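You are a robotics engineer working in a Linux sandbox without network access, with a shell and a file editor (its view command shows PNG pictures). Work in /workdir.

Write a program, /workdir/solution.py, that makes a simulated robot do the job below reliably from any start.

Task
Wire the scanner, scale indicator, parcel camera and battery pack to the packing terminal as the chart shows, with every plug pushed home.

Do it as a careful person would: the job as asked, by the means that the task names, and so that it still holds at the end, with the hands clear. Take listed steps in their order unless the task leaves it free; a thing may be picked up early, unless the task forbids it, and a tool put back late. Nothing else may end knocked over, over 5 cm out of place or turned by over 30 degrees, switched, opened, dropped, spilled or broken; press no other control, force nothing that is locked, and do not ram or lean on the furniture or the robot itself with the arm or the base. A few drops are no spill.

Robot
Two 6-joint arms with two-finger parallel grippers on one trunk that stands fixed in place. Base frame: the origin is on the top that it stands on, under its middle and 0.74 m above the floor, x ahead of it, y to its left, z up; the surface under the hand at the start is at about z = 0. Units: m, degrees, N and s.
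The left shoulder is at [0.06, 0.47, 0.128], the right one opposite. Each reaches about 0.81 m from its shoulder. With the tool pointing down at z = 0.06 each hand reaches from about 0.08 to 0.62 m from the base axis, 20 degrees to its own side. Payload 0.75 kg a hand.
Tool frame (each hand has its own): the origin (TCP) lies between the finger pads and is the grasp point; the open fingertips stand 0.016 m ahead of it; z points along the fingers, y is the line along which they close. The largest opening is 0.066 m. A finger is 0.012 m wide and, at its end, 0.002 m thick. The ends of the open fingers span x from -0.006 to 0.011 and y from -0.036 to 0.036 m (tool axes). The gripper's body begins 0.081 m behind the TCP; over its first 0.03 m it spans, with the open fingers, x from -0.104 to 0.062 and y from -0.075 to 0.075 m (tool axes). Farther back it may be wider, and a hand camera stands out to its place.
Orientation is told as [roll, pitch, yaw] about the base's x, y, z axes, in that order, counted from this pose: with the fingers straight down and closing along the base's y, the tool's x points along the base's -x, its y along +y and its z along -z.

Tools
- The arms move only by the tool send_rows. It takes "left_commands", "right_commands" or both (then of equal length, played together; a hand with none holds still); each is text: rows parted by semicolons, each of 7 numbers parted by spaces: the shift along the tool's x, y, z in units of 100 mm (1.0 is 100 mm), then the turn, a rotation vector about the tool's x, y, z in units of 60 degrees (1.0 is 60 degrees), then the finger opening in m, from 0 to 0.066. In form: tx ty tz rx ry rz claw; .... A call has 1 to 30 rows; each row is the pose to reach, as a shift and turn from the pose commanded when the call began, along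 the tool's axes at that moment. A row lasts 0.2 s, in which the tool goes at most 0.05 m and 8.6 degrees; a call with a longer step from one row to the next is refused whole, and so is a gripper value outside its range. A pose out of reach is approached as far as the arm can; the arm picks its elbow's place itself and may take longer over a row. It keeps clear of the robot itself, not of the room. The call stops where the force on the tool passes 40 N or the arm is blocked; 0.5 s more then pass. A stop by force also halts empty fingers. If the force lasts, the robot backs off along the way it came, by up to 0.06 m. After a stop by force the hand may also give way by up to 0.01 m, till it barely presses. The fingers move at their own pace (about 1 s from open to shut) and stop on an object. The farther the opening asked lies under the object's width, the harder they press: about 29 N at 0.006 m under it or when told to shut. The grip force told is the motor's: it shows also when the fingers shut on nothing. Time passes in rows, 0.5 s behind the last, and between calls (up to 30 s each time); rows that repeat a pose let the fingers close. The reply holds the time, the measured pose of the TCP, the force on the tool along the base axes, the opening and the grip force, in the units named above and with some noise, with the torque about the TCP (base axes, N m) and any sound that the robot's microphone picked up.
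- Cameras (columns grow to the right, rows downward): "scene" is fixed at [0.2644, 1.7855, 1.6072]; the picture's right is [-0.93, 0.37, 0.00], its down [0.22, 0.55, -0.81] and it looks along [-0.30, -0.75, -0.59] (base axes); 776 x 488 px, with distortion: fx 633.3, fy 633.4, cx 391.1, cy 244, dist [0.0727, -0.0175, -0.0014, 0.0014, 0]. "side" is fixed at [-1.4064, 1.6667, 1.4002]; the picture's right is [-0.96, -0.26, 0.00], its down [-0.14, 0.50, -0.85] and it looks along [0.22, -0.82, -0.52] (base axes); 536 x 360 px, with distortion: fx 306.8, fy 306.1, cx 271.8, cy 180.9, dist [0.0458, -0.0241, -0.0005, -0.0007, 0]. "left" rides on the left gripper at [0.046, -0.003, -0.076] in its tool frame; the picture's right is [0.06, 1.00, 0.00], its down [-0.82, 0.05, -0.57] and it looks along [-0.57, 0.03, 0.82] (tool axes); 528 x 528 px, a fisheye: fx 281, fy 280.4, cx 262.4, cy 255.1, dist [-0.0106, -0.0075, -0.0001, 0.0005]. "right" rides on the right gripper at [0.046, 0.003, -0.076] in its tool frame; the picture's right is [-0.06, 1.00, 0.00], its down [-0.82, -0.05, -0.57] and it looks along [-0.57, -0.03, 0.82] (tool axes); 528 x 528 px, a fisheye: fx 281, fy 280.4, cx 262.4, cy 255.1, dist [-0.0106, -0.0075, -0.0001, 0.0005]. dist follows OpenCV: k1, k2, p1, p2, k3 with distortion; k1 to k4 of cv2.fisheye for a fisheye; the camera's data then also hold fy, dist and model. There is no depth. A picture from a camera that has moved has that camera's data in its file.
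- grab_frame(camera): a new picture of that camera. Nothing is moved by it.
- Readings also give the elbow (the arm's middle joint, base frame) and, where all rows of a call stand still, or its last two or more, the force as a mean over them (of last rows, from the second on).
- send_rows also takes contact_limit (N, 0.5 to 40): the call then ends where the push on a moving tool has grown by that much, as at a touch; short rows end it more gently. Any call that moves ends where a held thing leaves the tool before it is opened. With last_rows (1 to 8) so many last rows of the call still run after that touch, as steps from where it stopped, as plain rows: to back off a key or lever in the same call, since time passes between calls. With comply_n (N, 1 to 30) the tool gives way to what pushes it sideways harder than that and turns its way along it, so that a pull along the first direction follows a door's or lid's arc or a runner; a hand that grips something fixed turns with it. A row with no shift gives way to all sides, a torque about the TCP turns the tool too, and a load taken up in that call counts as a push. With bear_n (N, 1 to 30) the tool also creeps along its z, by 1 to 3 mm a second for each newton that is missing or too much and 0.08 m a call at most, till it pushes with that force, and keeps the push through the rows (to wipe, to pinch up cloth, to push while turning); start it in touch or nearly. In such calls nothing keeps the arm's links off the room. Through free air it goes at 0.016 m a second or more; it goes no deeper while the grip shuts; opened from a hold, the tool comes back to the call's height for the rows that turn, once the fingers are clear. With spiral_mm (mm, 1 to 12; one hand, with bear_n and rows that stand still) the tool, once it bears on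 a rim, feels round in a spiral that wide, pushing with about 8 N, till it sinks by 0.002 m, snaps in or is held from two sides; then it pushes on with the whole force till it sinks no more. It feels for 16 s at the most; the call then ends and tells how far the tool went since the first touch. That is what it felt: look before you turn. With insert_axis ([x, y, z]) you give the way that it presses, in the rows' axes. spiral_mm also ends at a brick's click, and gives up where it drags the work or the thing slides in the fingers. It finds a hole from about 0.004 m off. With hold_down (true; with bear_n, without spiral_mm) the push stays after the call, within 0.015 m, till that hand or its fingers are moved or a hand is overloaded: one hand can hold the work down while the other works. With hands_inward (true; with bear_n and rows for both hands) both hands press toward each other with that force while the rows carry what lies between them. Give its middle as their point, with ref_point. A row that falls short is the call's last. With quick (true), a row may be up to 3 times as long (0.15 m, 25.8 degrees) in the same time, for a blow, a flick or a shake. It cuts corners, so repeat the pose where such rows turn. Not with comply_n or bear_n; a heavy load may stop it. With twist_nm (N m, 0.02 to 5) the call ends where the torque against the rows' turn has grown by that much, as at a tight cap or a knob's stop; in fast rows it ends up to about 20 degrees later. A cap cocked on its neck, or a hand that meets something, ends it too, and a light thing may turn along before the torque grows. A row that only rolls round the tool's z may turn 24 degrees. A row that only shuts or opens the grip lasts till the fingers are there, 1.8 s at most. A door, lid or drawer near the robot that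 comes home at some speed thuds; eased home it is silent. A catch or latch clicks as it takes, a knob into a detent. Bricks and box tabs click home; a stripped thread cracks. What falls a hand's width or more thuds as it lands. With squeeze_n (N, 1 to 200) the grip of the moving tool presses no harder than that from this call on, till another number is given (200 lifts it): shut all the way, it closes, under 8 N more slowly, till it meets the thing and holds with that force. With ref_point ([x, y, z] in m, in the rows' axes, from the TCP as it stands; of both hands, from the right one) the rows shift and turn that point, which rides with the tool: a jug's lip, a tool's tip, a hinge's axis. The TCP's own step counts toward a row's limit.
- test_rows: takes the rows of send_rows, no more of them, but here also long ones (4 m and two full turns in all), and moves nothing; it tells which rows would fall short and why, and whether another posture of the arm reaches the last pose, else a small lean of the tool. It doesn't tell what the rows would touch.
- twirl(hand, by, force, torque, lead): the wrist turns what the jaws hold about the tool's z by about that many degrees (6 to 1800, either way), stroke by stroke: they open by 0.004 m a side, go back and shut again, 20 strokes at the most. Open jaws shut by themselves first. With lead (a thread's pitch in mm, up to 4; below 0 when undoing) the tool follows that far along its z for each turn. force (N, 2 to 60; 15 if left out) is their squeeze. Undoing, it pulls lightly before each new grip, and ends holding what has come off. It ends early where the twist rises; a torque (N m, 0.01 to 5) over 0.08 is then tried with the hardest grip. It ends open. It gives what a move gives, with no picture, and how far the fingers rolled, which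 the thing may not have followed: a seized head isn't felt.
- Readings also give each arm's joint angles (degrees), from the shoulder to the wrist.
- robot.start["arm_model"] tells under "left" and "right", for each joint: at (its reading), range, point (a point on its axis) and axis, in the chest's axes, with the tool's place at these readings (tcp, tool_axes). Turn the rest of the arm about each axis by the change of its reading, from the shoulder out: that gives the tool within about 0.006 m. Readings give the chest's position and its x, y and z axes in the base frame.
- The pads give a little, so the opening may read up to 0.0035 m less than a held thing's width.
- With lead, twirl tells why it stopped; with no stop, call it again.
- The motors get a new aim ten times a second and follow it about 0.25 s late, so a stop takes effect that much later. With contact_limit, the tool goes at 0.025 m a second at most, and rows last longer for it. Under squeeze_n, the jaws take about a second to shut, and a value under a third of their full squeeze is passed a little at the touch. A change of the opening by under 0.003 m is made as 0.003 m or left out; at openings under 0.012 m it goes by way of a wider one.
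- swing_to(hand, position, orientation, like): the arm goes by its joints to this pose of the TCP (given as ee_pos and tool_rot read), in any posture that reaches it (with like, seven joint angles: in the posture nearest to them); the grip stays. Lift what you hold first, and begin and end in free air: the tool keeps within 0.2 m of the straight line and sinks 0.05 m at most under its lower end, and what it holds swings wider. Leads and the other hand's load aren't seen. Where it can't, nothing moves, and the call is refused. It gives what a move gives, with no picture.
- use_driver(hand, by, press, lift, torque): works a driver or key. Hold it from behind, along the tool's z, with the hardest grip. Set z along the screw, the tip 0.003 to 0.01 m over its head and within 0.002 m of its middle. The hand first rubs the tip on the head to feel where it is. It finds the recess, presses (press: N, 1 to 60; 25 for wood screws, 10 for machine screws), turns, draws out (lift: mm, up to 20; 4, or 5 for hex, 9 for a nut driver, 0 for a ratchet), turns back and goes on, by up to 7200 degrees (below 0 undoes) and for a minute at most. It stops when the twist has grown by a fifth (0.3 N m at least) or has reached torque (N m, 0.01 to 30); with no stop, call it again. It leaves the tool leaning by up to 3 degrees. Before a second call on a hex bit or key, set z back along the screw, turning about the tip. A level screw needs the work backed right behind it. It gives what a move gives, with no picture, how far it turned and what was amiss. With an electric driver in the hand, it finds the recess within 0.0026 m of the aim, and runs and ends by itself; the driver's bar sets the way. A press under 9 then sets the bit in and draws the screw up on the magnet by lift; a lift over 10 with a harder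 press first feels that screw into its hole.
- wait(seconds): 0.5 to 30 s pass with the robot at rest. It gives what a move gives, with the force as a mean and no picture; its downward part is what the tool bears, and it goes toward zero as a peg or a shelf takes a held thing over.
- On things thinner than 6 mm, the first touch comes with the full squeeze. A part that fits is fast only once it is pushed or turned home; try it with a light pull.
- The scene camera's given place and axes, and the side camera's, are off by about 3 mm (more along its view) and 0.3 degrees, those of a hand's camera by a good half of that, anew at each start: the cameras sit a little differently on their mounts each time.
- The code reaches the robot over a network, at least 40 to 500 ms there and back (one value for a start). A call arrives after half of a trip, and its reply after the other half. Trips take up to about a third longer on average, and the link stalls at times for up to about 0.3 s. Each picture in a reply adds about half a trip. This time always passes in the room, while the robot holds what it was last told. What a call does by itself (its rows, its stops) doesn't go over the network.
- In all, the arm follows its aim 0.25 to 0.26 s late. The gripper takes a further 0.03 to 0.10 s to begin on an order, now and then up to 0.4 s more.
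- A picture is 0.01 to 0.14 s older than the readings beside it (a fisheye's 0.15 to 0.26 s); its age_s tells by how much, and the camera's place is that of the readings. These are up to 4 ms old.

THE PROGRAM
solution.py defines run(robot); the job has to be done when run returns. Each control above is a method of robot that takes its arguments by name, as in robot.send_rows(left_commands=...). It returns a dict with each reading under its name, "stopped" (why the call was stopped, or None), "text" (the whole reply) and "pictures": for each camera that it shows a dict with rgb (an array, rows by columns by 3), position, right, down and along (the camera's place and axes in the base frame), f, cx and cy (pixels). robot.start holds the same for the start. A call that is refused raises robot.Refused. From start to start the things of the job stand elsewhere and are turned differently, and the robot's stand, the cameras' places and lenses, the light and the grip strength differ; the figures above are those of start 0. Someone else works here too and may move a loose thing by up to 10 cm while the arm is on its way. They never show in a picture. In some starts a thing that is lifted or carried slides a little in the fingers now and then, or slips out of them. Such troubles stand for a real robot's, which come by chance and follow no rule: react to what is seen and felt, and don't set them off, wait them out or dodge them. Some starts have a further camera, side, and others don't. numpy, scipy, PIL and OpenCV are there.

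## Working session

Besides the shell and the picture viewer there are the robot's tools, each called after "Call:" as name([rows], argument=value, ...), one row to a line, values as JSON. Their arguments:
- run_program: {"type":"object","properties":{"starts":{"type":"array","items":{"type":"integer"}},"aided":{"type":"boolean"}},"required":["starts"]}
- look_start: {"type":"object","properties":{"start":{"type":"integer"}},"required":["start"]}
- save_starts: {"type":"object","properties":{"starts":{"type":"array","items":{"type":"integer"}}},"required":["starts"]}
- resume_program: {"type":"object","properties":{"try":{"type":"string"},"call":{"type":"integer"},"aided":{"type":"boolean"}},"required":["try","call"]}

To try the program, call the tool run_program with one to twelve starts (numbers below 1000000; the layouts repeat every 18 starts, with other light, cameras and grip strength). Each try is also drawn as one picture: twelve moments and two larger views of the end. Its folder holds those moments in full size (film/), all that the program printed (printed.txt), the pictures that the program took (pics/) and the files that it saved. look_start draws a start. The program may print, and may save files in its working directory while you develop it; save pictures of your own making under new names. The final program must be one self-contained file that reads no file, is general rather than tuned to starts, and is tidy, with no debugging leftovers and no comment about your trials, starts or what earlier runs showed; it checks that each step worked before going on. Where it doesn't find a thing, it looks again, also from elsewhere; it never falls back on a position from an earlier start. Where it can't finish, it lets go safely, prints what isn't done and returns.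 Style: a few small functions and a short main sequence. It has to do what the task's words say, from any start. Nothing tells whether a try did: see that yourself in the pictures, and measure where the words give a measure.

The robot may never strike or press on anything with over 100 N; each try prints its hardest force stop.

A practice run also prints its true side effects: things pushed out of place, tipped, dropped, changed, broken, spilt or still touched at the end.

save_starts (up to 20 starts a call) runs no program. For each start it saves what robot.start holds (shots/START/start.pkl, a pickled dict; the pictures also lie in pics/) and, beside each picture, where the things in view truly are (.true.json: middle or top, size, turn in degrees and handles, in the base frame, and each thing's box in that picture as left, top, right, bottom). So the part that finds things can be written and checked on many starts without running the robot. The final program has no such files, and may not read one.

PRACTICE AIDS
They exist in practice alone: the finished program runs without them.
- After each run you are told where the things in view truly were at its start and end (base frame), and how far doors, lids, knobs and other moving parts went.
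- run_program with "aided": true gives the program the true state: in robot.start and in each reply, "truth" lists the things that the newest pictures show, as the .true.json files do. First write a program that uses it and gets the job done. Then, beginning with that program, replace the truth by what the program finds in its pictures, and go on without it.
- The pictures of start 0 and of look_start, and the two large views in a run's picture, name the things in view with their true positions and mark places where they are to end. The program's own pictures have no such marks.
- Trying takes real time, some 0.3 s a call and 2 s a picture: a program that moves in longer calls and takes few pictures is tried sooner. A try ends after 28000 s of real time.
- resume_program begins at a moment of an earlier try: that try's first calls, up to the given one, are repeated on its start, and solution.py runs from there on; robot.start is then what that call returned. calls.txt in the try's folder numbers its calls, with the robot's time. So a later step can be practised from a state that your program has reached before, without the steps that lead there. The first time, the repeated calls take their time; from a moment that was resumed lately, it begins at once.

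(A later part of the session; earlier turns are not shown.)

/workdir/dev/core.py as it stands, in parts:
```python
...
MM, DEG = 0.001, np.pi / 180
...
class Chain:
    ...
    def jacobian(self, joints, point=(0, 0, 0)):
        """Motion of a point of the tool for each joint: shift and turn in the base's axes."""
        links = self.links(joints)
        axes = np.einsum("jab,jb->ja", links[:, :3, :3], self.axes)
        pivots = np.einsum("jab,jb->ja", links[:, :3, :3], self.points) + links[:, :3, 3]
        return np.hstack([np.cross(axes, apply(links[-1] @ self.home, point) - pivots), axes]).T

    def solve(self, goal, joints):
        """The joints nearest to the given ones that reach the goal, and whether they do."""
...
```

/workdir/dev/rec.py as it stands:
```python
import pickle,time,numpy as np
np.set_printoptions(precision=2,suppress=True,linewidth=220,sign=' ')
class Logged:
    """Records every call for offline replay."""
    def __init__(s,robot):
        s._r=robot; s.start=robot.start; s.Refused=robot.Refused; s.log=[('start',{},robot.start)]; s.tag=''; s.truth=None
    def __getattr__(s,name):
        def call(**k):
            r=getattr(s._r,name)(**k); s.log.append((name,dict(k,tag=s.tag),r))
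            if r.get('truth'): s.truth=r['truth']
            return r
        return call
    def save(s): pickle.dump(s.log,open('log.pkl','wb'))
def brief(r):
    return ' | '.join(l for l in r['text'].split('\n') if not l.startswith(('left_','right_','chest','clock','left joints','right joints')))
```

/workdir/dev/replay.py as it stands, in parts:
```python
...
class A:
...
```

Call:
run_program(starts=[0], aided=true)

```text
start 0: the program ran to its end; ended at 137 s after 146 calls; force stops 0; side effects: none; picture: runs/006_start0/film.png
truly, at the start (base frame, m): yellow lead middle [0.276, 0.386, 0.003]; yellow plug middle [0.395, 0.37, 0.006], turned -119.0 degrees; yellow plug middle [0.353, 0.295, 0.006], turned -119.0 degrees; white lead middle [0.219, 0.161, 0.003]; white plug middle [0.33, 0.21, 0.006], turned -87.0 degrees; white plug middle [0.335, 0.124, 0.006], turned -87.0 degrees; blue lead middle [0.193, 0.053, 0.003]; blue plug middle [0.314, 0.041, 0.007], turned -116.0 degrees; blue plug middle [0.276, -0.036, 0.007], turned -116.0 degrees; red lead middle [0.211, -0.229, 0.003]; red plug middle [0.277, -0.129, 0.007], turned -55.0 degrees; red plug middle [0.327, -0.2, 0.007], turned -55.0 degrees; wiring chart middle [0.633, 0.001, 0.165], turned -88.0 degrees; short divider strip middle [0.33, -0.35, 0.033], turned -90.0 degrees; short divider strip middle [0.374, -0.35, 0.033], turned -90.0 degrees; long divider strip middle [0.286, -0.35, 0.033], turned -90.0 degrees
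truly, at the end (base frame, m): yellow lead middle [0.276, 0.386, 0.003]; yellow plug middle [0.395, 0.37, 0.006], turned -119.0 degrees; yellow plug middle [0.353, 0.295, 0.006], turned -119.0 degrees; white lead middle [0.219, 0.161, 0.003]; white plug middle [0.33, 0.21, 0.006], turned -87.0 degrees; white plug middle [0.335, 0.124, 0.006], turned -87.0 degrees; blue lead middle [0.193, 0.053, 0.003]; blue plug middle [0.314, 0.041, 0.007], turned -116.0 degrees; blue plug middle [0.276, -0.036, 0.007], turned -116.0 degrees; red lead middle [0.211, -0.229, 0.003]; red plug middle [0.277, -0.129, 0.007], turned -55.0 degrees; red plug middle [0.327, -0.2, 0.007], turned -55.0 degrees; long divider strip middle [0.286, -0.35, 0.033], turned -90.0 degrees; short divider strip middle [0.33, -0.35, 0.033], turned -90.0 degrees; long divider strip middle [0.242, -0.35, 0.033], turned -90.0 degrees; short divider strip middle [0.374, -0.35, 0.033], turned -90.0 degrees
 0.04, 0.15] [ 0.44  2.54  0.95 -3.6  -1.35  4.55] None
[-200.32  301.09   31.95] [ 179.77   30.07  179.69] [-0.7 -1.1  3.5] [0.04, 0.04, 0.11] [ 0.45  3.36  1.19 -4.76 -2.03  5.98] None
[-200.34  301.2    31.86] [ 179.77   30.07  179.69] [-2.2 -0.6  3.1] [0.05, 0.05, 0.13] [ 0.47  4.19  1.4  -5.97 -2.67  7.47] None
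[-200.21  301.22   31.65] [ 179.75   30.06  179.68] [-1.1 -1.6  2.4] [0.02, 0.02, 0.16] [ 0.54  4.95  1.64 -7.21 -3.24  9.01] None
[-200.22  301.32   31.57] [ 179.74   30.05  179.68] [-1.9 -1.2  3.3] [0.01, 0.05, 0.1] [ 0.56  5.81  1.85 -8.57 -3.87 10.64] None
[-200.24  301.43   31.46] [ 179.67   30.01  179.69] [-2.  -1.1  3.3] [0.05, 0.05, 0.08] [  0.57   6.63   2.1  -10.07  -4.53  12.38] None
[-200.32  301.52   31.44] [ 179.67   30.01  179.69] [-1.7 -0.8  3.2] [0.0, 0.03, 0.08] [  0.56   7.57   2.3  -11.61  -5.16  14.17] None
[-200.32  301.6    31.34] [ 179.64   30.    179.69] [-1.9 -1.3  1.9] [0.05, 0.01, 0.08] [  0.57   8.47   2.5  -13.2   -5.74  16.04] None
[-201.6   303.05   31.44] [ 179.19   29.71  179.46] [ 0.4 -3.4 -4.3] [-0.18, -0.04, -0.01] [  0.45   7.84   2.29 -12.39  -5.72  15.01] None
[-202.58  304.58   32.9 ] [ 179.07   29.56  179.47] [ 1.  -1.7 -5.9] [-0.19, -0.06, 0.02] [  0.46   7.82   2.07 -11.83  -5.84  14.35] None
[-202.88  305.74   34.48] [ 178.84   29.48  179.45] [-0.2 -0.3 -5.7] [-0.15, -0.04, 0.0] [  0.52   7.55   1.98 -11.12  -5.94  13.6 ] None
[-202.98  305.08   36.89] [ 178.88   29.42  179.16] [-1.1 -1.2 -5.3] [-0.1, -0.02, 0.01] [  0.54   7.39   2.05 -10.57  -5.85  13.31] None
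[-202.9   305.23   39.58] [ 178.89   29.37  179.24] [-0.3 -0.3 -5.7] [-0.13, -0.05, -0.02] [  0.67   7.31   2.15 -10.16  -5.98  12.93] None
[-202.82  305.37   41.14] [ 178.77   29.34  179.15] [ 0.2  0.3 -5.5] [-0.08, -0.04, -0.04] [ 0.71  6.87  2.13 -9.39 -5.82 12.17] None
[-203.17  305.84   43.64] [ 178.82   29.28  179.43] [-1.1  0.2 -4.9] [-0.03, -0.06, 0.13] [ 0.67  6.82  2.16 -9.03 -6.05 11.53] None
[-203.16  305.06   46.2 ] [ 178.9    29.24  179.32] [-1.3 -0.9 -6.3] [-0.17, -0.01, -0.01] [ 0.66  6.62  2.28 -8.6  -5.97 11.15] None
[-203.6  305.2   48.5] [ 179.03   29.18  179.42] [-1.7  1.1 -4.9] [-0.11, -0.03, 0.0] [ 0.64  6.61  2.25 -8.27 -5.98 10.7 ] None
[-203.53  305.03   50.73] [ 178.91   29.1   179.11] [-2.4 -1.1 -5.9] [-0.16, -0.05, -0.01] [ 0.76  6.39  2.31 -7.88 -5.86 10.64] None
[-203.48  304.95   52.83] [ 178.91   29.04  179.22] [-0.7 -1.7 -6.7] [-0.16, -0.03, 0.0] [ 0.81  6.07  2.37 -7.47 -5.79 10.09] None
[ 0.4   0.06 -0.03]
```

```bash
cd /workdir; cat runs/006_start0/printed.txt | head -120
```

```text
True [ 0.41  0.06 -0.02]
[-16.08 165.13  48.35] [-179.96   29.57 -179.92] [-6.7  5.1 -0.2] [-0.12, -0.09, 0.0] [-0.47  0.47 -0.1   0.1  -0.26 -0.23] None
[-13.34 165.79  47.65] [ 179.93   29.54 -179.91] [-6.2  5.7  0.6] [-0.04, -0.06, 0.11] [-0.39  0.4  -0.13  0.21 -0.25 -0.3 ] None
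[-10.77 165.45  47.  ] [ 179.94   29.43 -179.91] [-6.3  4.4  0.7] [-0.01, -0.04, 0.05] [-0.38  0.29 -0.06  0.11 -0.22 -0.22] None
[-10.51 165.44  47.1 ] [ 179.89   29.31 -179.93] [-9.   5.6  1.5] [-0.1, -0.07, 0.0] [-0.61  0.52 -0.32  0.05 -0.4  -0.36] None
[-10.38 165.27  47.11] [ 179.66   29.07  179.88] [-15.5   9.4   6.1] [-0.05, -0.01, 0.03] [-0.88  0.69 -0.47 -0.18 -0.75 -0.23] None
[-10.15 165.52  47.29] [ 179.48   28.89  179.81] [-18.8  11.    9.3] [-0.01, -0.03, 0.08] [-1.1   0.92 -0.69 -0.3  -1.05 -0.26] None
[-10.11 165.5   47.3 ] [ 179.31   28.65  179.89] [-23.6  13.6  12. ] [-0.07, 0.02, 0.0] [-1.37  1.1  -0.84 -0.47 -1.48 -0.42] None
[-10.   165.55  47.3 ] [ 179.02   28.38  179.71] [-29.6  16.   15.5] [-0.01, 0.04, 0.06] [-1.62  1.26 -0.98 -0.67 -1.91 -0.29] None
[ -9.98 165.42  47.3 ] [ 179.02   28.36  179.72] [-23.4  12.3  15.5] [0.05, 0.11, -0.07] [-1.35  0.96 -0.52 -0.98 -1.91  0.23] None
[ -9.96 165.32  47.3 ] [ 179.1    28.39  179.91] [-17.5   9.   14.3] [0.25, 0.3, 0.15] [-1.09  0.67 -0.11 -1.18 -1.88  0.51] None
[ -9.5  164.07  47.45] [ 179.25   28.56  179.96] [-11.4   3.1  11.7] [0.39, 0.36, 0.14] [-0.97  0.37  0.23 -0.97 -1.81  0.44] None
[ -9.5  163.94  47.39] [ 179.23   28.89  179.85] [-8.8  1.9 12.3] [0.38, 0.26, 0.2] [-0.8   0.13  0.44 -0.54 -1.56  0.31] None
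[ -9.68 163.9   47.1 ] [ 179.51   29.2   179.94] [-3.4 -0.7  7.1] [0.31, 0.19, 0.11] [-0.55 -0.05  0.5  -0.17 -1.02  0.11] None
[ -9.65 163.64  46.7 ] [ 179.7    29.31 -179.97] [ 1.1 -2.9  2.1] [0.19, 0.09, 0.08] [-0.26 -0.34  0.77 -0.19 -0.68  0.28] None
[-10.17 163.78  46.2 ] [ 179.79   29.46 -179.95] [ 4.5 -3.5 -0.6] [0.15, 0.05, -0.03] [-0.03 -0.56  0.91 -0.03 -0.37  0.32] None
[-12.35 164.62  44.18] [ 179.57   29.29  179.96] [ 7.6 -5.4 -2.4] [0.07, 0.05, -0.01] [ 0.1  -0.86  0.9  -0.06 -0.29  0.43] None
[-15.26 164.29  43.55] [ 179.55   29.28  179.94] [ 6.9 -5.7 -3.1] [0.03, 0.03, -0.07] [ 0.02 -0.96  0.86 -0.01 -0.23  0.28] None
[-17.53 165.12  43.99] [ 179.51   29.32 -179.98] [ 7.3 -6.5 -2.5] [0.04, 0.06, -0.03] [ 0.11 -0.87  0.8  -0.02 -0.27  0.31] None
[-19.59 164.56  43.83] [ 179.52   29.34  179.95] [ 7.8 -5.9 -4.1] [-0.01, 0.03, -0.05] [ 0.12 -0.99  0.91 -0.05 -0.2   0.39] None
[ 0.41  0.06 -0.01]
[-14.97  -2.    49.6 ] [-179.64   29.51 -179.83] [-6.6  8.6  1. ] [0.02, -0.05, 0.1] [-0.32  0.69 -0.2  -0.08 -0.07  0.09] None
[-12.67  -2.73  50.26] [-179.51   29.51 -179.84] [-7.3  8.5  0.2] [-0.11, -0.05, 0.0] [-0.36  0.74 -0.13 -0.15 -0.06  0.17] None
[-10.97  -2.48  50.04] [-179.52   29.42 -179.83] [-6.9  9.5  0.9] [-0.15, -0.06, 0.06] [-0.4   0.82 -0.28 -0.2  -0.06  0.13] None
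[-10.89  -3.1   49.94] [-179.6    29.23 -179.91] [-9.7 11.9  2.5] [-0.07, -0.1, 0.06] [-0.63  0.91 -0.38 -0.36 -0.25  0.08] None
[-10.8   -3.62  49.86] [-179.79   29.09  179.96] [-10.   12.1   4.2] [-0.01, -0.07, 0.1] [-0.9   0.97 -0.45 -0.43 -0.53  0.01] None
[-10.73  -4.33  49.76] [-179.87   28.91  179.98] [-14.4  15.7   5.2] [-0.01, -0.05, 0.14] [-1.15  1.02 -0.49 -0.56 -0.8  -0.14] None
[-10.36  -4.78  49.58] [ 179.81   28.66  179.59] [-17.1  18.2   5.1] [0.0, -0.05, 0.12] [-1.34  1.05 -0.48 -0.79 -1.12  0.19] None
[-10.37  -4.98  49.47] [ 179.75   28.58  179.59] [-18.3  18.7   7. ] [0.01, -0.04, 0.16] [-1.6   1.21 -0.75 -0.75 -1.24 -0.1 ] None
[-10.48  -5.22  49.09] [ 179.63   28.36  179.5 ] [-19.9  20.2   7.6] [0.05, -0.04, 0.18] [-1.82  1.33 -0.96 -0.89 -1.4  -0.17] None
[-10.4   -6.05  48.98] [ 179.54   28.19  179.41] [-22.5  20.    9.5] [0.15, -0.03, 0.27] [-2.07  1.39 -1.03 -1.01 -1.6  -0.24] None
[-9.27 -6.17 48.64] [ 179.67   28.18  179.47] [-17.9  12.3  10.1] [0.24, 0.06, 0.26] [-1.81  1.11 -0.51 -1.2  -1.71  0.12] None
[-9.38 -6.16 48.65] [ 179.68   28.19  179.57] [-9.4  2.3 11.2] [0.5, 0.3, 0.35] [-1.58  0.86 -0.08 -1.34 -1.77  0.4 ] None
[-9.42 -6.82 48.06] [ 179.76   28.49  179.46] [-6.6 -0.3  9.9] [0.53, 0.28, 0.34] [-1.44  0.58  0.17 -1.08 -1.47  0.46] None
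[-9.57 -7.11 47.86] [ 179.84   28.71  179.36] [-3.3 -4.   7.1] [0.42, 0.22, 0.29] [-1.25  0.4   0.38 -0.94 -1.2   0.63] None
[-9.74 -7.49 47.64] [-179.98   28.88  179.38] [-1.5 -5.7  5.4] [0.38, 0.17, 0.2] [-1.05  0.21  0.6  -0.87 -0.91  0.77] None
[-9.86 -7.78 47.06] [-179.82   29.15  179.38] [ 1.9 -8.3  2.5] [0.24, 0.11, 0.08] [-0.87  0.02  0.72 -0.63 -0.52  0.75] None
[-9.64 -6.54 45.41] [-179.84   29.29  179.47] [ 4.1 -7.4 -1.5] [0.17, 0.07, 0.0] [-0.57 -0.21  0.7  -0.42 -0.19  0.7 ] None
[-10.77  -3.83  42.9 ] [ 179.74   29.11  179.5 ] [ 5.4 -9.6 -1.6] [0.09, 0.1, 0.01] [-0.29 -0.4   0.55 -0.46 -0.22  0.81] None
[-11.39  -1.69  40.77] [ 179.47   29.05  179.61] [  6.2 -11.4  -3.1] [0.14, 0.09, 0.02] [-0.01 -0.63  0.49 -0.4  -0.18  0.8 ] None
[-12.26  -0.69  41.  ] [ 179.43   29.1   179.69] [  7.9 -11.5  -3.3] [0.15, 0.12, -0.05] [ 0.2  -0.65  0.54 -0.4  -0.16  0.93] None
[-14.33   0.05  41.03] [ 179.44   29.15  179.8 ] [  8.  -10.7  -3.3] [0.15, 0.11, 0.01] [ 0.27 -0.6   0.42 -0.35 -0.1   0.84] None
[ 0.4   0.06 -0.02]
[-13.82 265.44  46.47] [-179.59   29.73 -179.66] [-7.4  2.   1.2] [0.09, 0.06, 0.13] [-0.23  0.3  -0.16  0.15  0.04 -0.3 ] None
[-11.52 264.54  47.04] [-179.46   29.74 -179.65] [-7.4  2.1  0.9] [-0.04, -0.01, 0.06] [-0.32  0.4  -0.12 -0.05  0.01 -0.16] None
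[-10.43 264.43  46.53] [-179.52   29.65 -179.65] [-12.8   3.9   4.8] [-0.13, -0.04, -0.03] [-0.49  0.49 -0.32  0.19 -0.07 -0.55] None
[-10.34 264.33  46.59] [-179.69   29.38 -179.84] [-16.3   4.8   6.5] [-0.12, 0.0, -0.03] [-0.71  0.76 -0.53 -0.17 -0.43 -0.22] None
[-10.2  264.26  46.62] [-179.79   29.2  -179.94] [-21.8   6.4  10.8] [-0.11, 0.02, -0.01] [-0.92  1.05 -0.82 -0.28 -0.67 -0.21] None
[-10.06 264.29  46.6 ] [-179.96   28.99  179.88] [-28.4   7.3  13.6] [-0.09, 0.04, -0.08] [-1.13  1.33 -1.09 -0.38 -0.94 -0.14] None
[-10.05 264.3   46.62] [ 179.97   28.97  179.87] [-24.6   7.5  14.9] [-0.09, 0.14, -0.13] [-0.92  0.96 -0.59 -0.74 -1.03  0.4 ] None
[-10.12 264.21  46.73] [ 179.94   29.02  179.98] [-16.    2.8  14.6] [0.02, 0.22, -0.05] [-0.77  0.62 -0.14 -0.85 -1.09  0.57] None
[-10.14 264.26  46.76] [ 179.83   29.14  179.99] [-8.5  0.8 11.2] [0.23, 0.33, 0.1] [-0.63  0.27  0.26 -0.7  -1.1   0.56] None
[-10.22 264.22  46.68] [ 180.     29.46  179.99] [-0.5 -0.3  5.7] [0.21, 0.18, 0.03] [-0.39  0.01  0.42 -0.36 -0.62  0.44] None
[ -9.96 264.26  46.33] [-179.82   29.69 -179.8 ] [ 5.2 -3.2  1.2] [0.12, 0.14, -0.02] [-0.15 -0.32  0.66 -0.23 -0.26  0.35] None
[-12.02 265.8   44.7 ] [-179.94   29.63 -179.69] [ 7.3 -2.8 -1.1] [0.19, 0.11, -0.02] [ 0.08 -0.59  0.57  0.12 -0.07  0.04] None
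[-14.18 266.    43.56] [ 179.99   29.58 -179.7 ] [ 7.2 -3.  -2.4] [0.13, 0.11, -0.01] [ 0.13 -0.84  0.59  0.31  0.05 -0.13] None
[-16.15 266.48  43.86] [-179.97   29.63 -179.67] [ 8.  -2.9 -2.6] [0.11, 0.11, 0.0] [ 0.27 -0.83  0.6   0.19  0.14  0.09] None
[-18.76 266.22  44.57] [-179.9    29.8  -179.66] [ 8.3 -2.3 -2.5] [0.12, 0.08, 0.03] [ 0.21 -0.69  0.52  0.34  0.2  -0.1 ] None
[-20.71 266.07  44.4 ] [-179.96   29.77 -179.77] [ 8.1 -2.5 -2.2] [0.04, 0.06, -0.02] [ 0.25 -0.83  0.64  0.22  0.21  0.14] None
[-23.26 265.7   44.95] [-179.88   29.83 -179.79] [ 7.3 -2.3 -2.3] [-0.05, 0.01, -0.09] [ 0.23 -0.74  0.63  0.09  0.25  0.27] None
[ 0.4   0.06 -0.02]
[-49.67  -4.15  19.5 ] [-179.65   29.94  179.71] [ 0.   0.6  5.6] [0.16, 0.08, -0.02] [ 0.16  0.42  0.37 -0.25 -0.15  0.26] None
[-49.72  -4.25  19.49] [-179.64   30.1   179.81] [-1.   2.3  6.6] [0.22, 0.1, 0.02] [ 0.08  0.65  0.46 -0.22 -0.48  0.25] None
[-49.77  -4.43  19.38] [-179.63   30.33  179.82] [-2.4  0.6 10.7] [0.44, 0.17, 0.13] [-0.02  0.88  0.49 -0.07 -0.73  0.19] None
[-49.81  -4.62  19.37] [-179.53   30.57 -179.95] [-3.1  5.2 13.9] [0.23, 0.17, -0.04] [-0.12  1.12  0.54  0.09 -1.02 -0.06] None
[-49.94  -5.    19.07] [-179.53   30.78 -179.96] [-5.6  6.6 16.1] [0.37, 0.2, -0.02] [-0.23  1.31  0.61  0.21 -1.27 -0.09] None
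[-50.07  -5.08  18.97] [-179.59   31.07  179.95] [-6.4  4.6 20.1] [0.74, 0.21, 0.24] [-0.35  1.56  0.6   0.44 -1.53 -0.15] None
[-50.1   -5.3   18.97] [-179.54   31.26  179.96] [-9.6  7.5 22.9] [0.81, 0.25, 0.27] [-0.43  1.83  0.61  0.51 -1.74 -0.12] None
[-50.08  -5.37  18.94] [-179.47   31.38 -179.92] [-10.4   9.3  25.7] [0.91, 0.22, 0.27] [-0.47  2.09  0.66  0.47 -2.   -0.08] None
[-50.14  -5.48  18.84] [-179.41   31.48 -179.83] [-11.2  10.1  27.7] [0.97, 0.26, 0.29] [-0.52  2.35  0.7   0.4  -2.24  0.01] None
[-50.13  -5.5   18.82] [-179.41   31.48 -179.9 ] [-10.1  11.3  26.7] [0.68, 0.26, 0.23] [-0.51  2.09  0.59  0.66 -1.92 -0.27] None
[-49.88  -5.52  18.86] [-179.24   31.4  -179.73] [-13.   17.4  21.9] [0.33, 0.13, 0.02] [-0.48  1.85  0.51  0.77 -1.65 -0.48] None
[-49.83  -5.31  18.84] [-179.3    31.29 -179.73] [-10.5  12.3  20.4] [0.36, 0.09, 0.13] [-0.44  1.58  0.47  0.83 -1.44 -0.62] None
[-49.76  -5.22  18.83] [-179.33   31.15 -179.76] [-9.7 14.3 18. ] [0.19, 0.05, 0.04] [-0.38  1.31  0.43  0.85 -1.19 -0.71] None
[-49.73  -5.04  18.89] [-179.41   30.95 -179.86] [-9.1 10.7 13.7] [0.12, 0.06, 0.02] [-0.3   1.06  0.41  0.76 -0.97 -0.63] None
[-49.76  -4.95  18.88] [-179.5    30.83 -179.94] [-6.8 10.8 11.5] [0.1, -0.03, 0.01] [-0.27  0.79  0.38  0.81 -0.77 -0.71] None
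[-49.73  -4.77  18.96] [-179.52   30.63 -179.93] [-4.7  8.   8.7] [-0.01, -0.03, 0.0] [-0.19  0.55  0.34  0.72 -0.54 -0.72] None
[-49.78  -4.69  19.12] [-179.49   30.44 -179.83] [-3.6  8.9  5.4] [-0.08, -0.05, -0.03] [-0.13  0.31  0.32  0.63 -0.34 -0.82] None
[-49.73  -4.58  19.21] [-179.57   30.27 -179.86] [-2.1  6.3  1.1] [-0.16, -0.07, -0.02] [-0.08  0.05  0.31  0.58 -0.16 -0.83] None
[-49.97  -4.41  19.21] [-179.7    30.15 -179.95] [-0.3  2.6 -0.6] [-0.18, -0.08, -0.03] [-0.07 -0.21  0.25  0.62 -0.01 -0.92] None
[-50.44  -3.71  18.92] [-179.97   29.93  179.95] [-0.7  2.  -0.9] [-0.16, -0.06, -0.01] [-0.05 -0.47  0.18  0.54  0.04 -0.92] None
[ 0.4   0.06 -0.03]
[-200.22  300.68   32.21] [ 179.86   30.1   179.7 ] [-2.1 -0.4  3.7] [0.04, 0.04, 0.11] [ 0.43  1.04  0.46 -1.46  0.03  1.93] None
[-200.23  300.78   32.13] [ 179.85   30.1   179.7 ] [-2.1 -0.8  3.6] [0.09, 0.02, 0.12] [ 0.45  1.8   0.7  -2.49 -0.64  3.22] None
[-200.32  301.     31.95] [ 179.78   30.07  179.69] [-1.8 -1.7  3. ] [0.07, 0.04, 0.15] [ 0.44  2.54  0.95 -3.6  -1.35  4.55] None
[-200.32  301.09   31.95] [ 179.77   30.07  179.69] [-0.7 -1.1  3.5] [0.04, 0.04, 0.11] [ 0.45  3.36  1.19 -4.76 -2.03  5.98] None
[-200.34  301.2    31.86] [ 179.77   30.07  179.69] [-2.2 -0.6  3.1] [0.05, 0.05, 0.13] [ 0.47  4.19  1.4  -5.97 -2.67  7.47] None
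[-200.21  301.22   31.65] [ 179.75   30.06  179.68] [-1.1 -1.6  2.4] [0.02, 0.02, 0.16] [ 0.54  4.95  1.64 -7.21 -3.24  9.01] None
[-200.22  301.32   31.57] [ 179.74   30.05  179.68] [-1.9 -1.2  3.3] [0.01, 0.05, 0.1] [ 0.56  5.81  1.85 -8.57 -3.87 10.64] None
[-200.24  301.43   31.46] [ 179.67   30.01  179.69] [-2.  -1.1  3.3] [0.05, 0.05, 0.08] [  0.57   6.63   2.1  -10.07  -4.53  12.38] None
[-200.32  301.52   31.44] [ 179.67   30.01  179.69] [-1.7 -0.8  3.2] [0.0, 0.03, 0.08] [  0.56   7.57   2.3  -11.61  -5.16  14.17] None
[-200.32  301.6    31.34] [ 179.64   30.    179.69] [-1.9 -1.3  1.9] [0.05, 0.01, 0.08] [  0.57   8.47   2.5  -13.2   -5.74  16.04] None
[-201.6   303.05   31.44] [ 179.19   29.71  179.46] [ 0.4 -3.4 -4.3] [-0.18, -0.04, -0.01] [  0.45   7.84   2.29 -12.39  -5.72  15.01] None
[-202.58  304.58   32.9 ] [ 179.07   29.56  179.47] [ 1.  -1.7 -5.9] [-0.19, -0.06, 0.02] [  0.46   7.82   2.07 -11.83  -5.84  14.35] None
[-202.88  305.74   34.48] [ 178.84   29.48  179.45] [-0.2 -0.3 -5.7] [-0.15, -0.04, 0.0] [  0.52   7.55   1.98 -11.12  -5.94  13.6 ] None
[-202.98  305.08   36.89] [ 178.88   29.42  179.16] [-1.1 -1.2 -5.3] [-0.1, -0.02, 0.01] [  0.54   7.39   2.05 -10.57  -5.85  13.31] None
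[-202.9   305.23   39.58] [ 178.89   29.37  179.24] [-0.3 -0.3 -5.7] [-0.13, -0.05, -0.02] [  0.67   7.31   2.15 -10.16  -5.98  12.93] None
[-202.82  305.37   41.14] [ 178.77   29.34  179.15] [ 0.2  0.3 -5.5] [-0.08, -0.04, -0.04] [ 0.71  6.87  2.13 -9.39 -5.82 12.17] None
[-203.17  305.84   43.64] [ 178.82   29.28  179.43] [-1.1  0.2 -4.9] [-0.03, -0.06, 0.13] [ 0.67  6.82  2.16 -9.03 -6.05 11.53] None
[-203.16  305.06   46.2 ] [ 178.9    29.24  179.32] [-1.3 -0.9 -6.3] [-0.17, -0.01, -0.01] [ 0.66  6.62  2.28 -8.6  -5.97 11.15] None
[-203.6  305.2   48.5] [ 179.03   29.18  179.42] [-1.7  1.1 -4.9] [-0.11, -0.03, 0.0] [ 0.64  6.61  2.25 -8.27 -5.98 10.7 ] None
[-203.53  305.03   50.73] [ 178.91   29.1   179.11] [-2.4 -1.1 -5.9] [-0.16, -0.05, -0.01] [ 0.76  6.39  2.31 -7.88 -5.86 10.64] None
[-203.48  304.95   52.83] [ 178.91   29.04  179.22] [-0.7 -1.7 -6.7] [-0.16, -0.03, 0.0] [ 0.81  6.07  2.37 -7.47 -5.79 10.09] None
[ 0.4   0.06 -0.03]
```

```bash
cd /workdir; cat > dev/kp2.py <<'E'
import sys; sys.path.insert(0,'/workdir/dev')
from replay import *
from rec import brief
L=pickle.load(open('runs/006_start0/log.pkl','rb')); st=L[0][2]
for n,k,r in L[-32:-18]:
    if 'clock' in r: print(r['left_ee_pos'],r['left_joint angles'],brief(r))
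a=A(st,'left'); D=pickle.load(open('runs/006_start0/data.pkl','rb'))
A_=[];b=[]
for seq in D[:4]:
    print()
    for i,(qc,q,F,Tq,(sag,fr)) in enumerate(seq):
        J=a.chain.jacobian(q); J2=a.chain.jacobian(q,(0,0,.014))
        tau=-J.T@np.r_[F,Tq]; tau2=-J2[:3].T@F
        print(i,(qc-q-sag)/DEG,tau,tau2, )
        A_.append(qc-q-sag); b.append(tau)
A_=np.array(A_);b=np.array(b)
for j in range(6):
    p=np.polyfit(b[:,j],A_[:,j],1); print(j,1/p[0],p[1]/DEG,np.std(np.polyval(p,b[:,j])-A_[:,j])/DEG)
E
python dev/kp2.py
```

```text
[0.3633, 0.0582, 0.0705] [63.5, 25.2, 0.0, 90.8, -33.6, 52.1, 80.8] 
[0.1732, 0.3535, 0.0753] [83.6, -42.2, 0.0, 160.7, -35.3, 59.4, 101.4] 
[0.2122, 0.3594, 0.0424] [64.0, -32.3, 0.0, 164.1, -43.5, 39.9, 95.3] 
[0.2128, 0.358, 0.0342] [63.8, -29.5, 0.0, 164.7, -46.4, 37.4, 98.6] left hand out of reach, approached as far as the arm can: row 1 (row 1: the arm would meet the robot's body; short by 0.014 m and 1.0 degrees)
[0.2128, 0.3575, 0.0332] [63.2, -29.4, 0.0, 164.8, -46.1, 36.5, 98.2] 
[0.2128, 0.3576, 0.0331] [63.2, -29.4, 0.0, 164.8, -46.1, 36.5, 98.2] 
[0.2127, 0.3578, 0.0329] [63.2, -29.4, 0.0, 164.8, -46.1, 36.5, 98.2] 
[0.2127, 0.3579, 0.0329] [63.2, -29.4, 0.0, 164.8, -46.1, 36.5, 98.2] 
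[0.2127, 0.358, 0.0328] [63.2, -29.4, 0.0, 164.9, -46.1, 36.5, 98.2] 
[0.2129, 0.358, 0.0325] [63.2, -29.4, 0.0, 164.9, -46.1, 36.5, 98.2] 

0 [-0.47  0.47 -0.1   0.1  -0.26 -0.23] [ 0.08 -0.58 -2.95 -0.47 -1.14 -0.06] [ 0.11 -0.83 -3.2  -0.49 -1.35 -0.  ]
1 [-0.39  0.4  -0.13  0.21 -0.25 -0.3 ] [ 0.54 -0.34 -2.81 -0.41 -1.34 -0.11] [ 0.47 -0.5  -2.97 -0.37 -1.43 -0.  ]
2 [-0.38  0.29 -0.06  0.11 -0.22 -0.22] [ 0.02 -0.27 -2.5  -0.4  -1.1  -0.05] [-0.   -0.39 -2.63 -0.41 -1.17 -0.  ]
3 [-0.61  0.52 -0.32  0.05 -0.4  -0.36] [-0.28 -0.06 -3.18 -0.56 -1.32 -0.05] [-0.25 -0.3  -3.42 -0.58 -1.52 -0.  ]
4 [-0.88  0.69 -0.47 -0.18 -0.75 -0.23] [-0.54  1.22 -4.49 -0.81 -2.27 -0.05] [-0.51  1.   -4.71 -0.82 -2.46 -0.  ]
5 [-1.1   0.92 -0.69 -0.3  -1.05 -0.26] [-0.74  2.29 -4.78 -0.89 -2.69 -0.07] [-0.75  2.05 -5.01 -0.9  -2.86 -0.  ]
6 [-1.37  1.1  -0.84 -0.47 -1.48 -0.42] [-1.1   3.02 -5.84 -1.11 -3.29 -0.04] [-1.02  2.73 -6.13 -1.13 -3.57 -0.  ]
7 [-1.62  1.26 -0.98 -0.67 -1.91 -0.29] [-1.68  3.97 -6.99 -1.41 -4.05 -0.06] [-1.64  3.68 -7.28 -1.44 -4.3  -0.  ]
8 [-1.35  0.96 -0.52 -0.98 -1.91  0.23] [-1.57  4.43 -4.53 -0.9  -3.04  0.08] [-1.42  4.31 -4.65 -0.97 -3.21 -0.  ]
9 [-1.09  0.67 -0.11 -1.18 -1.88  0.51] [-1.04  4.16 -2.81 -0.67 -2.48 -0.02] [-1.14  4.39 -2.57 -0.59 -2.25 -0.  ]
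10 [-0.97  0.37  0.23 -0.97 -1.81  0.44] [-1.6   3.59 -0.67 -0.4  -1.25  0.06] [-1.73  4.05 -0.2  -0.35 -0.81 -0.  ]
11 [-0.8   0.13  0.44 -0.54 -1.56  0.31] [-1.32  4.13  0.57 -0.16 -0.85  0.01] [-1.51  4.56  1.   -0.11 -0.39 -0.  ]
12 [-0.55 -0.05  0.5  -0.17 -1.02  0.11] [-0.97  2.48  1.13  0.04 -0.14  0.06] [-1.09  2.85  1.5   0.04  0.24  0.  ]
13 [-0.26 -0.34  0.77 -0.19 -0.68  0.28] [-0.65  0.91  1.47  0.12  0.46  0.02] [-0.75  1.15  1.72  0.13  0.72  0.  ]
14 [-0.03 -0.56  0.91 -0.03 -0.37  0.32] [-0.13  0.06  1.74  0.34  0.72  0.1 ] [-0.12  0.26  1.94  0.28  0.9   0.  ]
15 [ 0.1  -0.86  0.9  -0.06 -0.29  0.43] [ 0.01 -0.34  2.55  0.41  1.21  0.04] [-0.01 -0.15  2.73  0.42  1.37  0.  ]
16 [ 0.02 -0.96  0.86 -0.01 -0.23  0.28] [-0.31 -0.6   2.29  0.35  1.28  0.08] [-0.27 -0.46  2.42  0.32  1.37  0.  ]
17 [ 0.11 -0.87  0.8  -0.02 -0.27  0.31] [-0.43 -0.3   2.76  0.36  1.43  0.04] [-0.44 -0.13  2.93  0.37  1.57  0.  ]
18 [ 0.12 -0.99  0.91 -0.05 -0.2   0.39] [-0.11 -0.91  2.3   0.35  1.34  0.04] [-0.1  -0.8   2.41  0.36  1.41  0.  ]

0 [-0.32  0.69 -0.2  -0.08 -0.07  0.09] [ 0.31 -0.29 -2.96 -0.49 -1.91 -0.07] [ 0.27 -0.42 -3.09 -0.53 -1.99 -0.  ]
1 [-0.36  0.74 -0.13 -0.15 -0.06  0.17] [-0.1  -0.61 -3.18 -0.65 -1.78 -0.05] [-0.04 -0.87 -3.43 -0.68 -2.02 -0.  ]
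2 [-0.4   0.82 -0.28 -0.2  -0.06  0.13] [ 0.49 -0.25 -3.11 -0.54 -1.94 -0.13] [ 0.49 -0.55 -3.41 -0.52 -2.19 -0.  ]
3 [-0.63  0.91 -0.38 -0.36 -0.25  0.08] [ 0.15  0.28 -3.69 -0.62 -2.52 -0.08] [ 0.17 -0.   -3.97 -0.69 -2.75 -0.  ]
4 [-0.9   0.97 -0.45 -0.43 -0.53  0.01] [ 0.13  1.1  -3.29 -0.54 -2.6  -0.09] [ 0.11  0.89 -3.5  -0.59 -2.75 -0.  ]
5 [-1.15  1.02 -0.49 -0.56 -0.8  -0.14] [-0.41  1.21 -4.58 -0.93 -3.45 -0.13] [-0.45  0.95 -4.85 -0.97 -3.64 -0.  ]
6 [-1.34  1.05 -0.48 -0.79 -1.12  0.19] [-0.69  0.88 -5.69 -1.18 -4.06 -0.1 ] [-0.69  0.58 -5.99 -1.25 -4.29 -0.  ]
7 [-1.6   1.21 -0.75 -0.75 -1.24 -0.1 ] [-0.98  1.8  -5.39 -1.2  -4.18 -0.13] [-1.02  1.51 -5.68 -1.24 -4.39 -0.  ]
8 [-1.82  1.33 -0.96 -0.89 -1.4  -0.17] [-1.11  1.92 -5.87 -1.29 -4.57 -0.13] [-1.17  1.63 -6.15 -1.36 -4.76 -0.  ]
9 [-2.07  1.39 -1.03 -1.01 -1.6  -0.24] [-2.19  2.76 -5.67 -1.5  -4.71 -0.16] [-2.34  2.56 -5.87 -1.58 -4.78 -0.  ]
10 [-1.81  1.11 -0.51 -1.2  -1.71  0.12] [-2.95  3.65 -2.89 -1.17 -3.12 -0.11] [-3.14  3.69 -2.85 -1.21 -2.98 -0.  ]
11 [-1.58  0.86 -0.08 -1.34 -1.77  0.4 ] [-2.78  4.9   1.04 -0.48 -1.14 -0.07] [-3.12  5.44  1.58 -0.35 -0.51 -0.  ]
12 [-1.44  0.58  0.17 -1.08 -1.47  0.46] [-2.53  4.47  1.71 -0.26 -0.57 -0.04] [-2.87  5.07  2.31 -0.16  0.12  0.  ]
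13 [-1.25  0.4   0.38 -0.94 -1.2   0.63] [-2.48  3.48  2.39 -0.16  0.33 -0.05] [-2.8   4.    2.91 -0.06  0.93  0.  ]
14 [-1.05  0.21  0.6  -0.87 -0.91  0.77] [-2.4   2.81  2.61 -0.05  0.76  0.01] [-2.64  3.3   3.1  -0.    1.31  0.  ]
15 [-0.87  0.02  0.72 -0.63 -0.52  0.75] [-1.99  1.72  3.02  0.13  1.49  0.05] [-2.13  2.09  3.39  0.15  1.88  0.  ]
16 [-0.57 -0.21  0.7  -0.42 -0.19  0.7 ] [-0.85 -0.3   1.91  0.19  1.37  0.08] [-0.9  -0.03  2.18  0.17  1.64  0.  ]
17 [-0.29 -0.4   0.55 -0.46 -0.22  0.81] [-1.06 -0.06  2.74  0.22  1.9   0.03] [-1.13  0.19  3.    0.27  2.15  0.  ]
18 [-0.01 -0.63  0.49 -0.4  -0.18  0.8 ] [-1.34 -0.7   2.85  0.18  2.2   0.05] [-1.44 -0.39  3.16  0.21  2.51  0.  ]
19 [ 0.2  -0.65  0.54 -0.4  -0.16  0.93] [-0.74 -0.75  3.07  0.4   2.29  0.12] [-0.77 -0.41  3.42  0.43  2.58  0.  ]
20 [ 0.27 -0.6   0.42 -0.35 -0.1   0.84] [-0.35 -0.79  2.89  0.43  2.1   0.06] [-0.43 -0.46  3.23  0.48  2.42  0.  ]

0 [-0.23  0.3  -0.16  0.15  0.04 -0.3 ] [-0.26 -0.24 -2.53 -0.35 -1.01 -0.07] [-0.38 -0.22 -2.52 -0.32 -0.92 -0.  ]
1 [-0.32  0.4  -0.12 -0.05  0.01 -0.16] [-0.29 -0.22 -2.51 -0.36 -0.89 -0.07] [-0.34 -0.33 -2.62 -0.32 -0.96 -0.  ]
2 [-0.49  0.49 -0.32  0.19 -0.07 -0.55] [-0.55  0.87 -3.34 -0.46 -1.29 -0.04] [-0.49  0.65 -3.56 -0.44 -1.52 -0.  ]
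3 [-0.71  0.76 -0.53 -0.17 -0.43 -0.22] [-0.74  1.2  -4.17 -0.57 -1.69 -0.04] [-0.69  0.98 -4.38 -0.55 -1.92 -0.  ]
4 [-0.92  1.05 -0.82 -0.28 -0.67 -0.21] [-0.97  2.35 -4.96 -0.7  -2.22 -0.05] [-0.93  2.12 -5.19 -0.67 -2.45 -0.  ]
5 [-1.13  1.33 -1.09 -0.38 -0.94 -0.14] [-1.69  2.89 -6.46 -0.89 -2.79  0.02] [-1.57  2.63 -6.72 -0.93 -3.08 -0.  ]
6 [-0.92  0.96 -0.59 -0.74 -1.03  0.4 ] [-1.11  3.55 -4.93 -0.63 -2.46  0.06] [-0.94  3.42 -5.05 -0.66 -2.69 -0.  ]
7 [-0.77  0.62 -0.14 -0.85 -1.09  0.57] [-1.41  4.08 -1.44 -0.36 -1.1   0.04] [-1.35  4.19 -1.33 -0.35 -1.06 -0.  ]
8 [-0.63  0.27  0.26 -0.7  -1.1   0.56] [-0.86  3.19  0.14 -0.13 -0.59  0.02] [-0.96  3.57  0.52 -0.09 -0.22 -0.  ]
9 [-0.39  0.01  0.42 -0.36 -0.62  0.44] [-0.15  1.86  1.4   0.19  0.07  0.08] [-0.18  2.15  1.7   0.15  0.36  0.  ]
10 [-0.15 -0.32  0.66 -0.23 -0.26  0.35] [-0.37  0.75  2.5   0.25  0.89  0.07] [-0.37  1.01  2.76  0.23  1.11  0.  ]
11 [ 0.08 -0.59  0.57  0.12 -0.07  0.04] [ 0.07  0.02  2.41  0.37  0.81  0.11] [ 0.07  0.3   2.68  0.29  1.07  0.  ]
12 [ 0.13 -0.84  0.59  0.31  0.05 -0.13] [ 0.   -0.42  2.05  0.27  0.8   0.07] [-0.01 -0.18  2.29  0.24  1.01  0.  ]
13 [ 0.27 -0.83  0.6   0.19  0.14  0.09] [ 0.16 -0.42  2.25  0.29  0.84  0.05] [ 0.15 -0.19  2.48  0.28  1.04  0.  ]
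14 [ 0.21 -0.69  0.52  0.34  0.2  -0.1 ] [ 0.45 -0.37  2.28  0.33  0.74  0.03] [ 0.41 -0.16  2.49  0.33  0.94  0.  ]
15 [ 0.25 -0.83  0.64  0.22  0.21  0.14] [ 0.31 -0.2   2.4   0.32  0.86  0.04] [ 0.32 -0.05  2.56  0.33  0.98  0.  ]
16 [ 0.23 -0.74  0.63  0.09  0.25  0.27] [ 0.2  -0.21  2.15  0.29  0.88  0.05] [ 0.28 -0.16  2.21  0.28  0.86  0.  ]

0 [ 0.16  0.42  0.37 -0.25 -0.15  0.26] [ 0.16  2.61  1.36  0.42 -0.16  0.09] [ 0.19  2.81  1.55  0.44 -0.03 -0.  ]
1 [ 0.08  0.65  0.46 -0.22 -0.48  0.25] [ 0.3   2.85  0.94  0.37 -0.57  0.09] [ 0.3   3.09  1.17  0.4  -0.39 -0.  ]
2 [-0.02  0.88  0.49 -0.07 -0.73  0.19] [-0.69  4.8   2.26  0.46 -0.42  0.11] [-0.82  5.3   2.76  0.53  0.03  0.  ]
3 [-0.12  1.12  0.54  0.09 -1.02 -0.06] [ 0.25  6.14  1.94  0.65 -1.03  0.14] [ 0.32  6.41  2.2   0.72 -0.91 -0.  ]
4 [-0.23  1.31  0.61  0.21 -1.27 -0.09] [-0.35  6.87  1.68  0.54 -1.42  0.2 ] [-0.29  7.25  2.06  0.58 -1.18 -0.  ]
5 [-0.35  1.56  0.6   0.44 -1.53 -0.15] [-1.04  8.72  3.04  0.72 -1.42  0.17] [-1.25  9.47  3.8   0.79 -0.71 -0.  ]
6 [-0.43  1.83  0.61  0.51 -1.74 -0.12] [-1.46  9.63  2.47  0.54 -2.04  0.18] [-1.69 10.43  3.27  0.62 -1.29 -0.  ]
7 [-0.47  2.09  0.66  0.47 -2.   -0.08] [-1.25 10.77  2.59  0.72 -2.45  0.24] [-1.46 11.63  3.45  0.75 -1.64 -0.  ]
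8 [-0.52  2.35  0.7   0.4  -2.24  0.01] [-1.33 11.6   2.77  0.75 -2.65  0.25] [-1.55 12.53  3.7   0.81 -1.78 -0.  ]
9 [-0.51  2.09  0.59  0.66 -1.92 -0.27] [-0.56 11.28  2.52  0.74 -2.62  0.15] [-0.72 11.94  3.18  0.87 -2.05 -0.  ]
10 [-0.48  1.85  0.51  0.77 -1.65 -0.48] [-0.13  8.48 -0.85  0.13 -3.47  0.15] [-0.03  8.67 -0.66  0.13 -3.4  -0.  ]
11 [-0.44  1.58  0.47  0.83 -1.44 -0.62] [-0.52  8.32  0.6   0.29 -2.56  0.07] [-0.57  8.58  0.85  0.32 -2.34 -0.  ]
12 [-0.38  1.31  0.43  0.85 -1.19 -0.71] [ 0.33  7.11 -0.45  0.23 -2.8   0.06] [ 0.39  7.18 -0.39  0.23 -2.8  -0.  ]
13 [-0.3   1.06  0.41  0.76 -0.97 -0.63] [-0.53  5.36 -0.53 -0.05 -2.07  0.04] [-0.48  5.39 -0.5  -0.04 -2.09 -0.  ]
14 [-0.27  0.79  0.38  0.81 -0.77 -0.71] [ 0.45  4.4  -0.84  0.13 -2.09  0.04] [ 0.52  4.37 -0.87  0.08 -2.15 -0.  ]
15 [-0.19  0.55  0.34  0.72 -0.54 -0.72] [ 0.47  3.45 -0.43  0.13 -1.47 -0.  ] [ 0.53  3.35 -0.53  0.12 -1.59 -0.  ]
16 [-0.13  0.31  0.32  0.63 -0.34 -0.82] [ 1.18  1.81 -1.48  0.03 -1.62 -0.01] [ 1.27  1.62 -1.66  0.01 -1.83 -0.  ]
17 [-0.08  0.05  0.31  0.58 -0.16 -0.83] [ 1.02  0.03 -1.7  -0.13 -1.09 -0.06] [ 1.09 -0.22 -1.95 -0.14 -1.33 -0.  ]
18 [-0.07 -0.21  0.25  0.62 -0.01 -0.92] [ 0.64 -0.37 -0.81 -0.05 -0.35 -0.06] [ 0.68 -0.6  -1.04 -0.07 -0.56 -0.  ]
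19 [-0.05 -0.47  0.18  0.54  0.04 -0.92] [ 0.31 -0.51 -0.81 -0.15 -0.27 -0.07] [ 0.33 -0.71 -1.01 -0.15 -0.44 -0.  ]
0 125.08632587492113 -0.25854010123917376 0.3973807596226365
1 280.7659753035569 -0.019774635716589488 0.5093338016962158
2 337.5973664734572 0.2508358075358865 0.17919991235365437
3 104.58119200276171 -0.06715408187457263 0.4505240431729298
4 242.18078350081376 -0.4916590282336939 0.5242703755168124
5 56.4679685375397 0.011186601993283562 0.43367132934988095
```

```bash
cd /workdir; cat > dev/kp3.py <<'E'
import sys; sys.path.insert(0,'/workdir/dev')
from replay import *
from scipy.optimize import least_squares
L=pickle.load(open('runs/006_start0/log.pkl','rb')); st=L[0][2]
a=A(st,'left'); D=pickle.load(open('runs/006_start0/data.pkl','rb'))
S=[(k,qc-q-sag,a.chain.jacobian(q),np.r_[F,Tq]) for k,seq in enumerate(D[:4]) for (qc,q,F,Tq,(sag,fr)) in seq]
def model(x,J,s,k,mode):
    tau=-x[:6]*(s-x[8+6*k:14+6*k]*DEG)
    if mode=='damp': return np.linalg.solve(J@J.T+np.diag([x[6]**2]*3+[x[7]**2]*3),J@tau)
    if mode=='wt':
        w=np.array([1,1,1,x[6],x[6],x[6]])**2; return np.linalg.solve((J*w)@J.T+np.diag([0]*3+[x[7]**2]*3),J@(w*tau))
for mode,x6 in (('damp',(.01,.01)),('damp',(.05,.5)),('damp',(.01,3)),('wt',(1,1)),('wt',(.3,.3)),('wt',(3,3))):
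    def res(x): return np.hstack([(model(x,J,s,k,mode)-W)/np.r_[1,1,1,.06,.06,.06] for k,s,J,W in S]+[x[8:]/.3])
    r=least_squares(res,np.r_[300,300,300,60,60,60,x6,np.zeros(24)],x_scale='jac')
    print(mode,r.x[:8],(r.fun[:-24].reshape(-1,6)*np.r_[1,1,1,.06,.06,.06]).std(0)); print(r.x[8:].reshape(-1,6))
E
python dev/kp3.py
```

```text
damp [  90.43  227.49  463.59  114.1   224.95  167.98    0.17    2.19] [ 1.89  2.76  2.35  0.11  0.09  0.08]
[[-0.02 -0.38  0.33  0.2  -0.37 -0.08]
 [ 0.03  0.11  0.08 -0.35 -0.12  0.46]
 [ 0.05 -0.36  0.17  0.61  0.02 -0.4 ]
 [ 0.02 -0.58  0.33  0.94  0.04 -0.95]]
damp [  90.43  227.49  463.59  114.1   224.95  167.98    0.17    2.19] [ 1.89  2.76  2.35  0.11  0.09  0.08]
[[-0.02 -0.38  0.33  0.2  -0.37 -0.08]
 [ 0.03  0.11  0.08 -0.35 -0.12  0.46]
 [ 0.05 -0.36  0.17  0.61  0.02 -0.4 ]
 [ 0.02 -0.58  0.33  0.94  0.04 -0.95]]
damp [  90.43  227.48  463.59  114.1   224.95  167.97    0.17    2.19] [ 1.89  2.76  2.35  0.11  0.09  0.08]
[[-0.02 -0.38  0.33  0.2  -0.37 -0.08]
 [ 0.03  0.11  0.08 -0.35 -0.12  0.46]
 [ 0.05 -0.36  0.17  0.61  0.02 -0.4 ]
 [ 0.02 -0.58  0.33  0.94  0.04 -0.95]]
wt [  60.22  129.63  287.19   87.92  206.71  128.18    0.84    1.76] [ 1.73  2.77  2.86  0.12  0.08  0.08]
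[[ 0.02 -0.4   0.34  0.24 -0.42 -0.13]
 [ 0.22  0.08  0.03 -0.2  -0.07  0.34]
 [ 0.06 -0.38  0.18  0.53 -0.06 -0.38]
 [-0.03 -1.23  0.14  0.87 -0.02 -0.96]]
wt [  60.22  129.63  287.19   87.92  206.71  128.18    0.84    1.76] [ 1.73  2.77  2.86  0.12  0.08  0.08]
[[ 0.02 -0.4   0.34  0.24 -0.42 -0.13]
 [ 0.22  0.08  0.03 -0.2  -0.07  0.34]
 [ 0.06 -0.38  0.18  0.53 -0.06 -0.38]
 [-0.03 -1.23  0.14  0.87 -0.02 -0.96]]
wt [  60.22  129.63  287.19   87.92  206.71  128.18    0.84    1.76] [ 1.73  2.77  2.86  0.12  0.08  0.08]
[[ 0.02 -0.4   0.34  0.24 -0.42 -0.13]
 [ 0.22  0.08  0.03 -0.2  -0.07  0.34]
 [ 0.06 -0.38  0.18  0.53 -0.06 -0.38]
 [-0.03 -1.23  0.14  0.87 -0.02 -0.96]]
```

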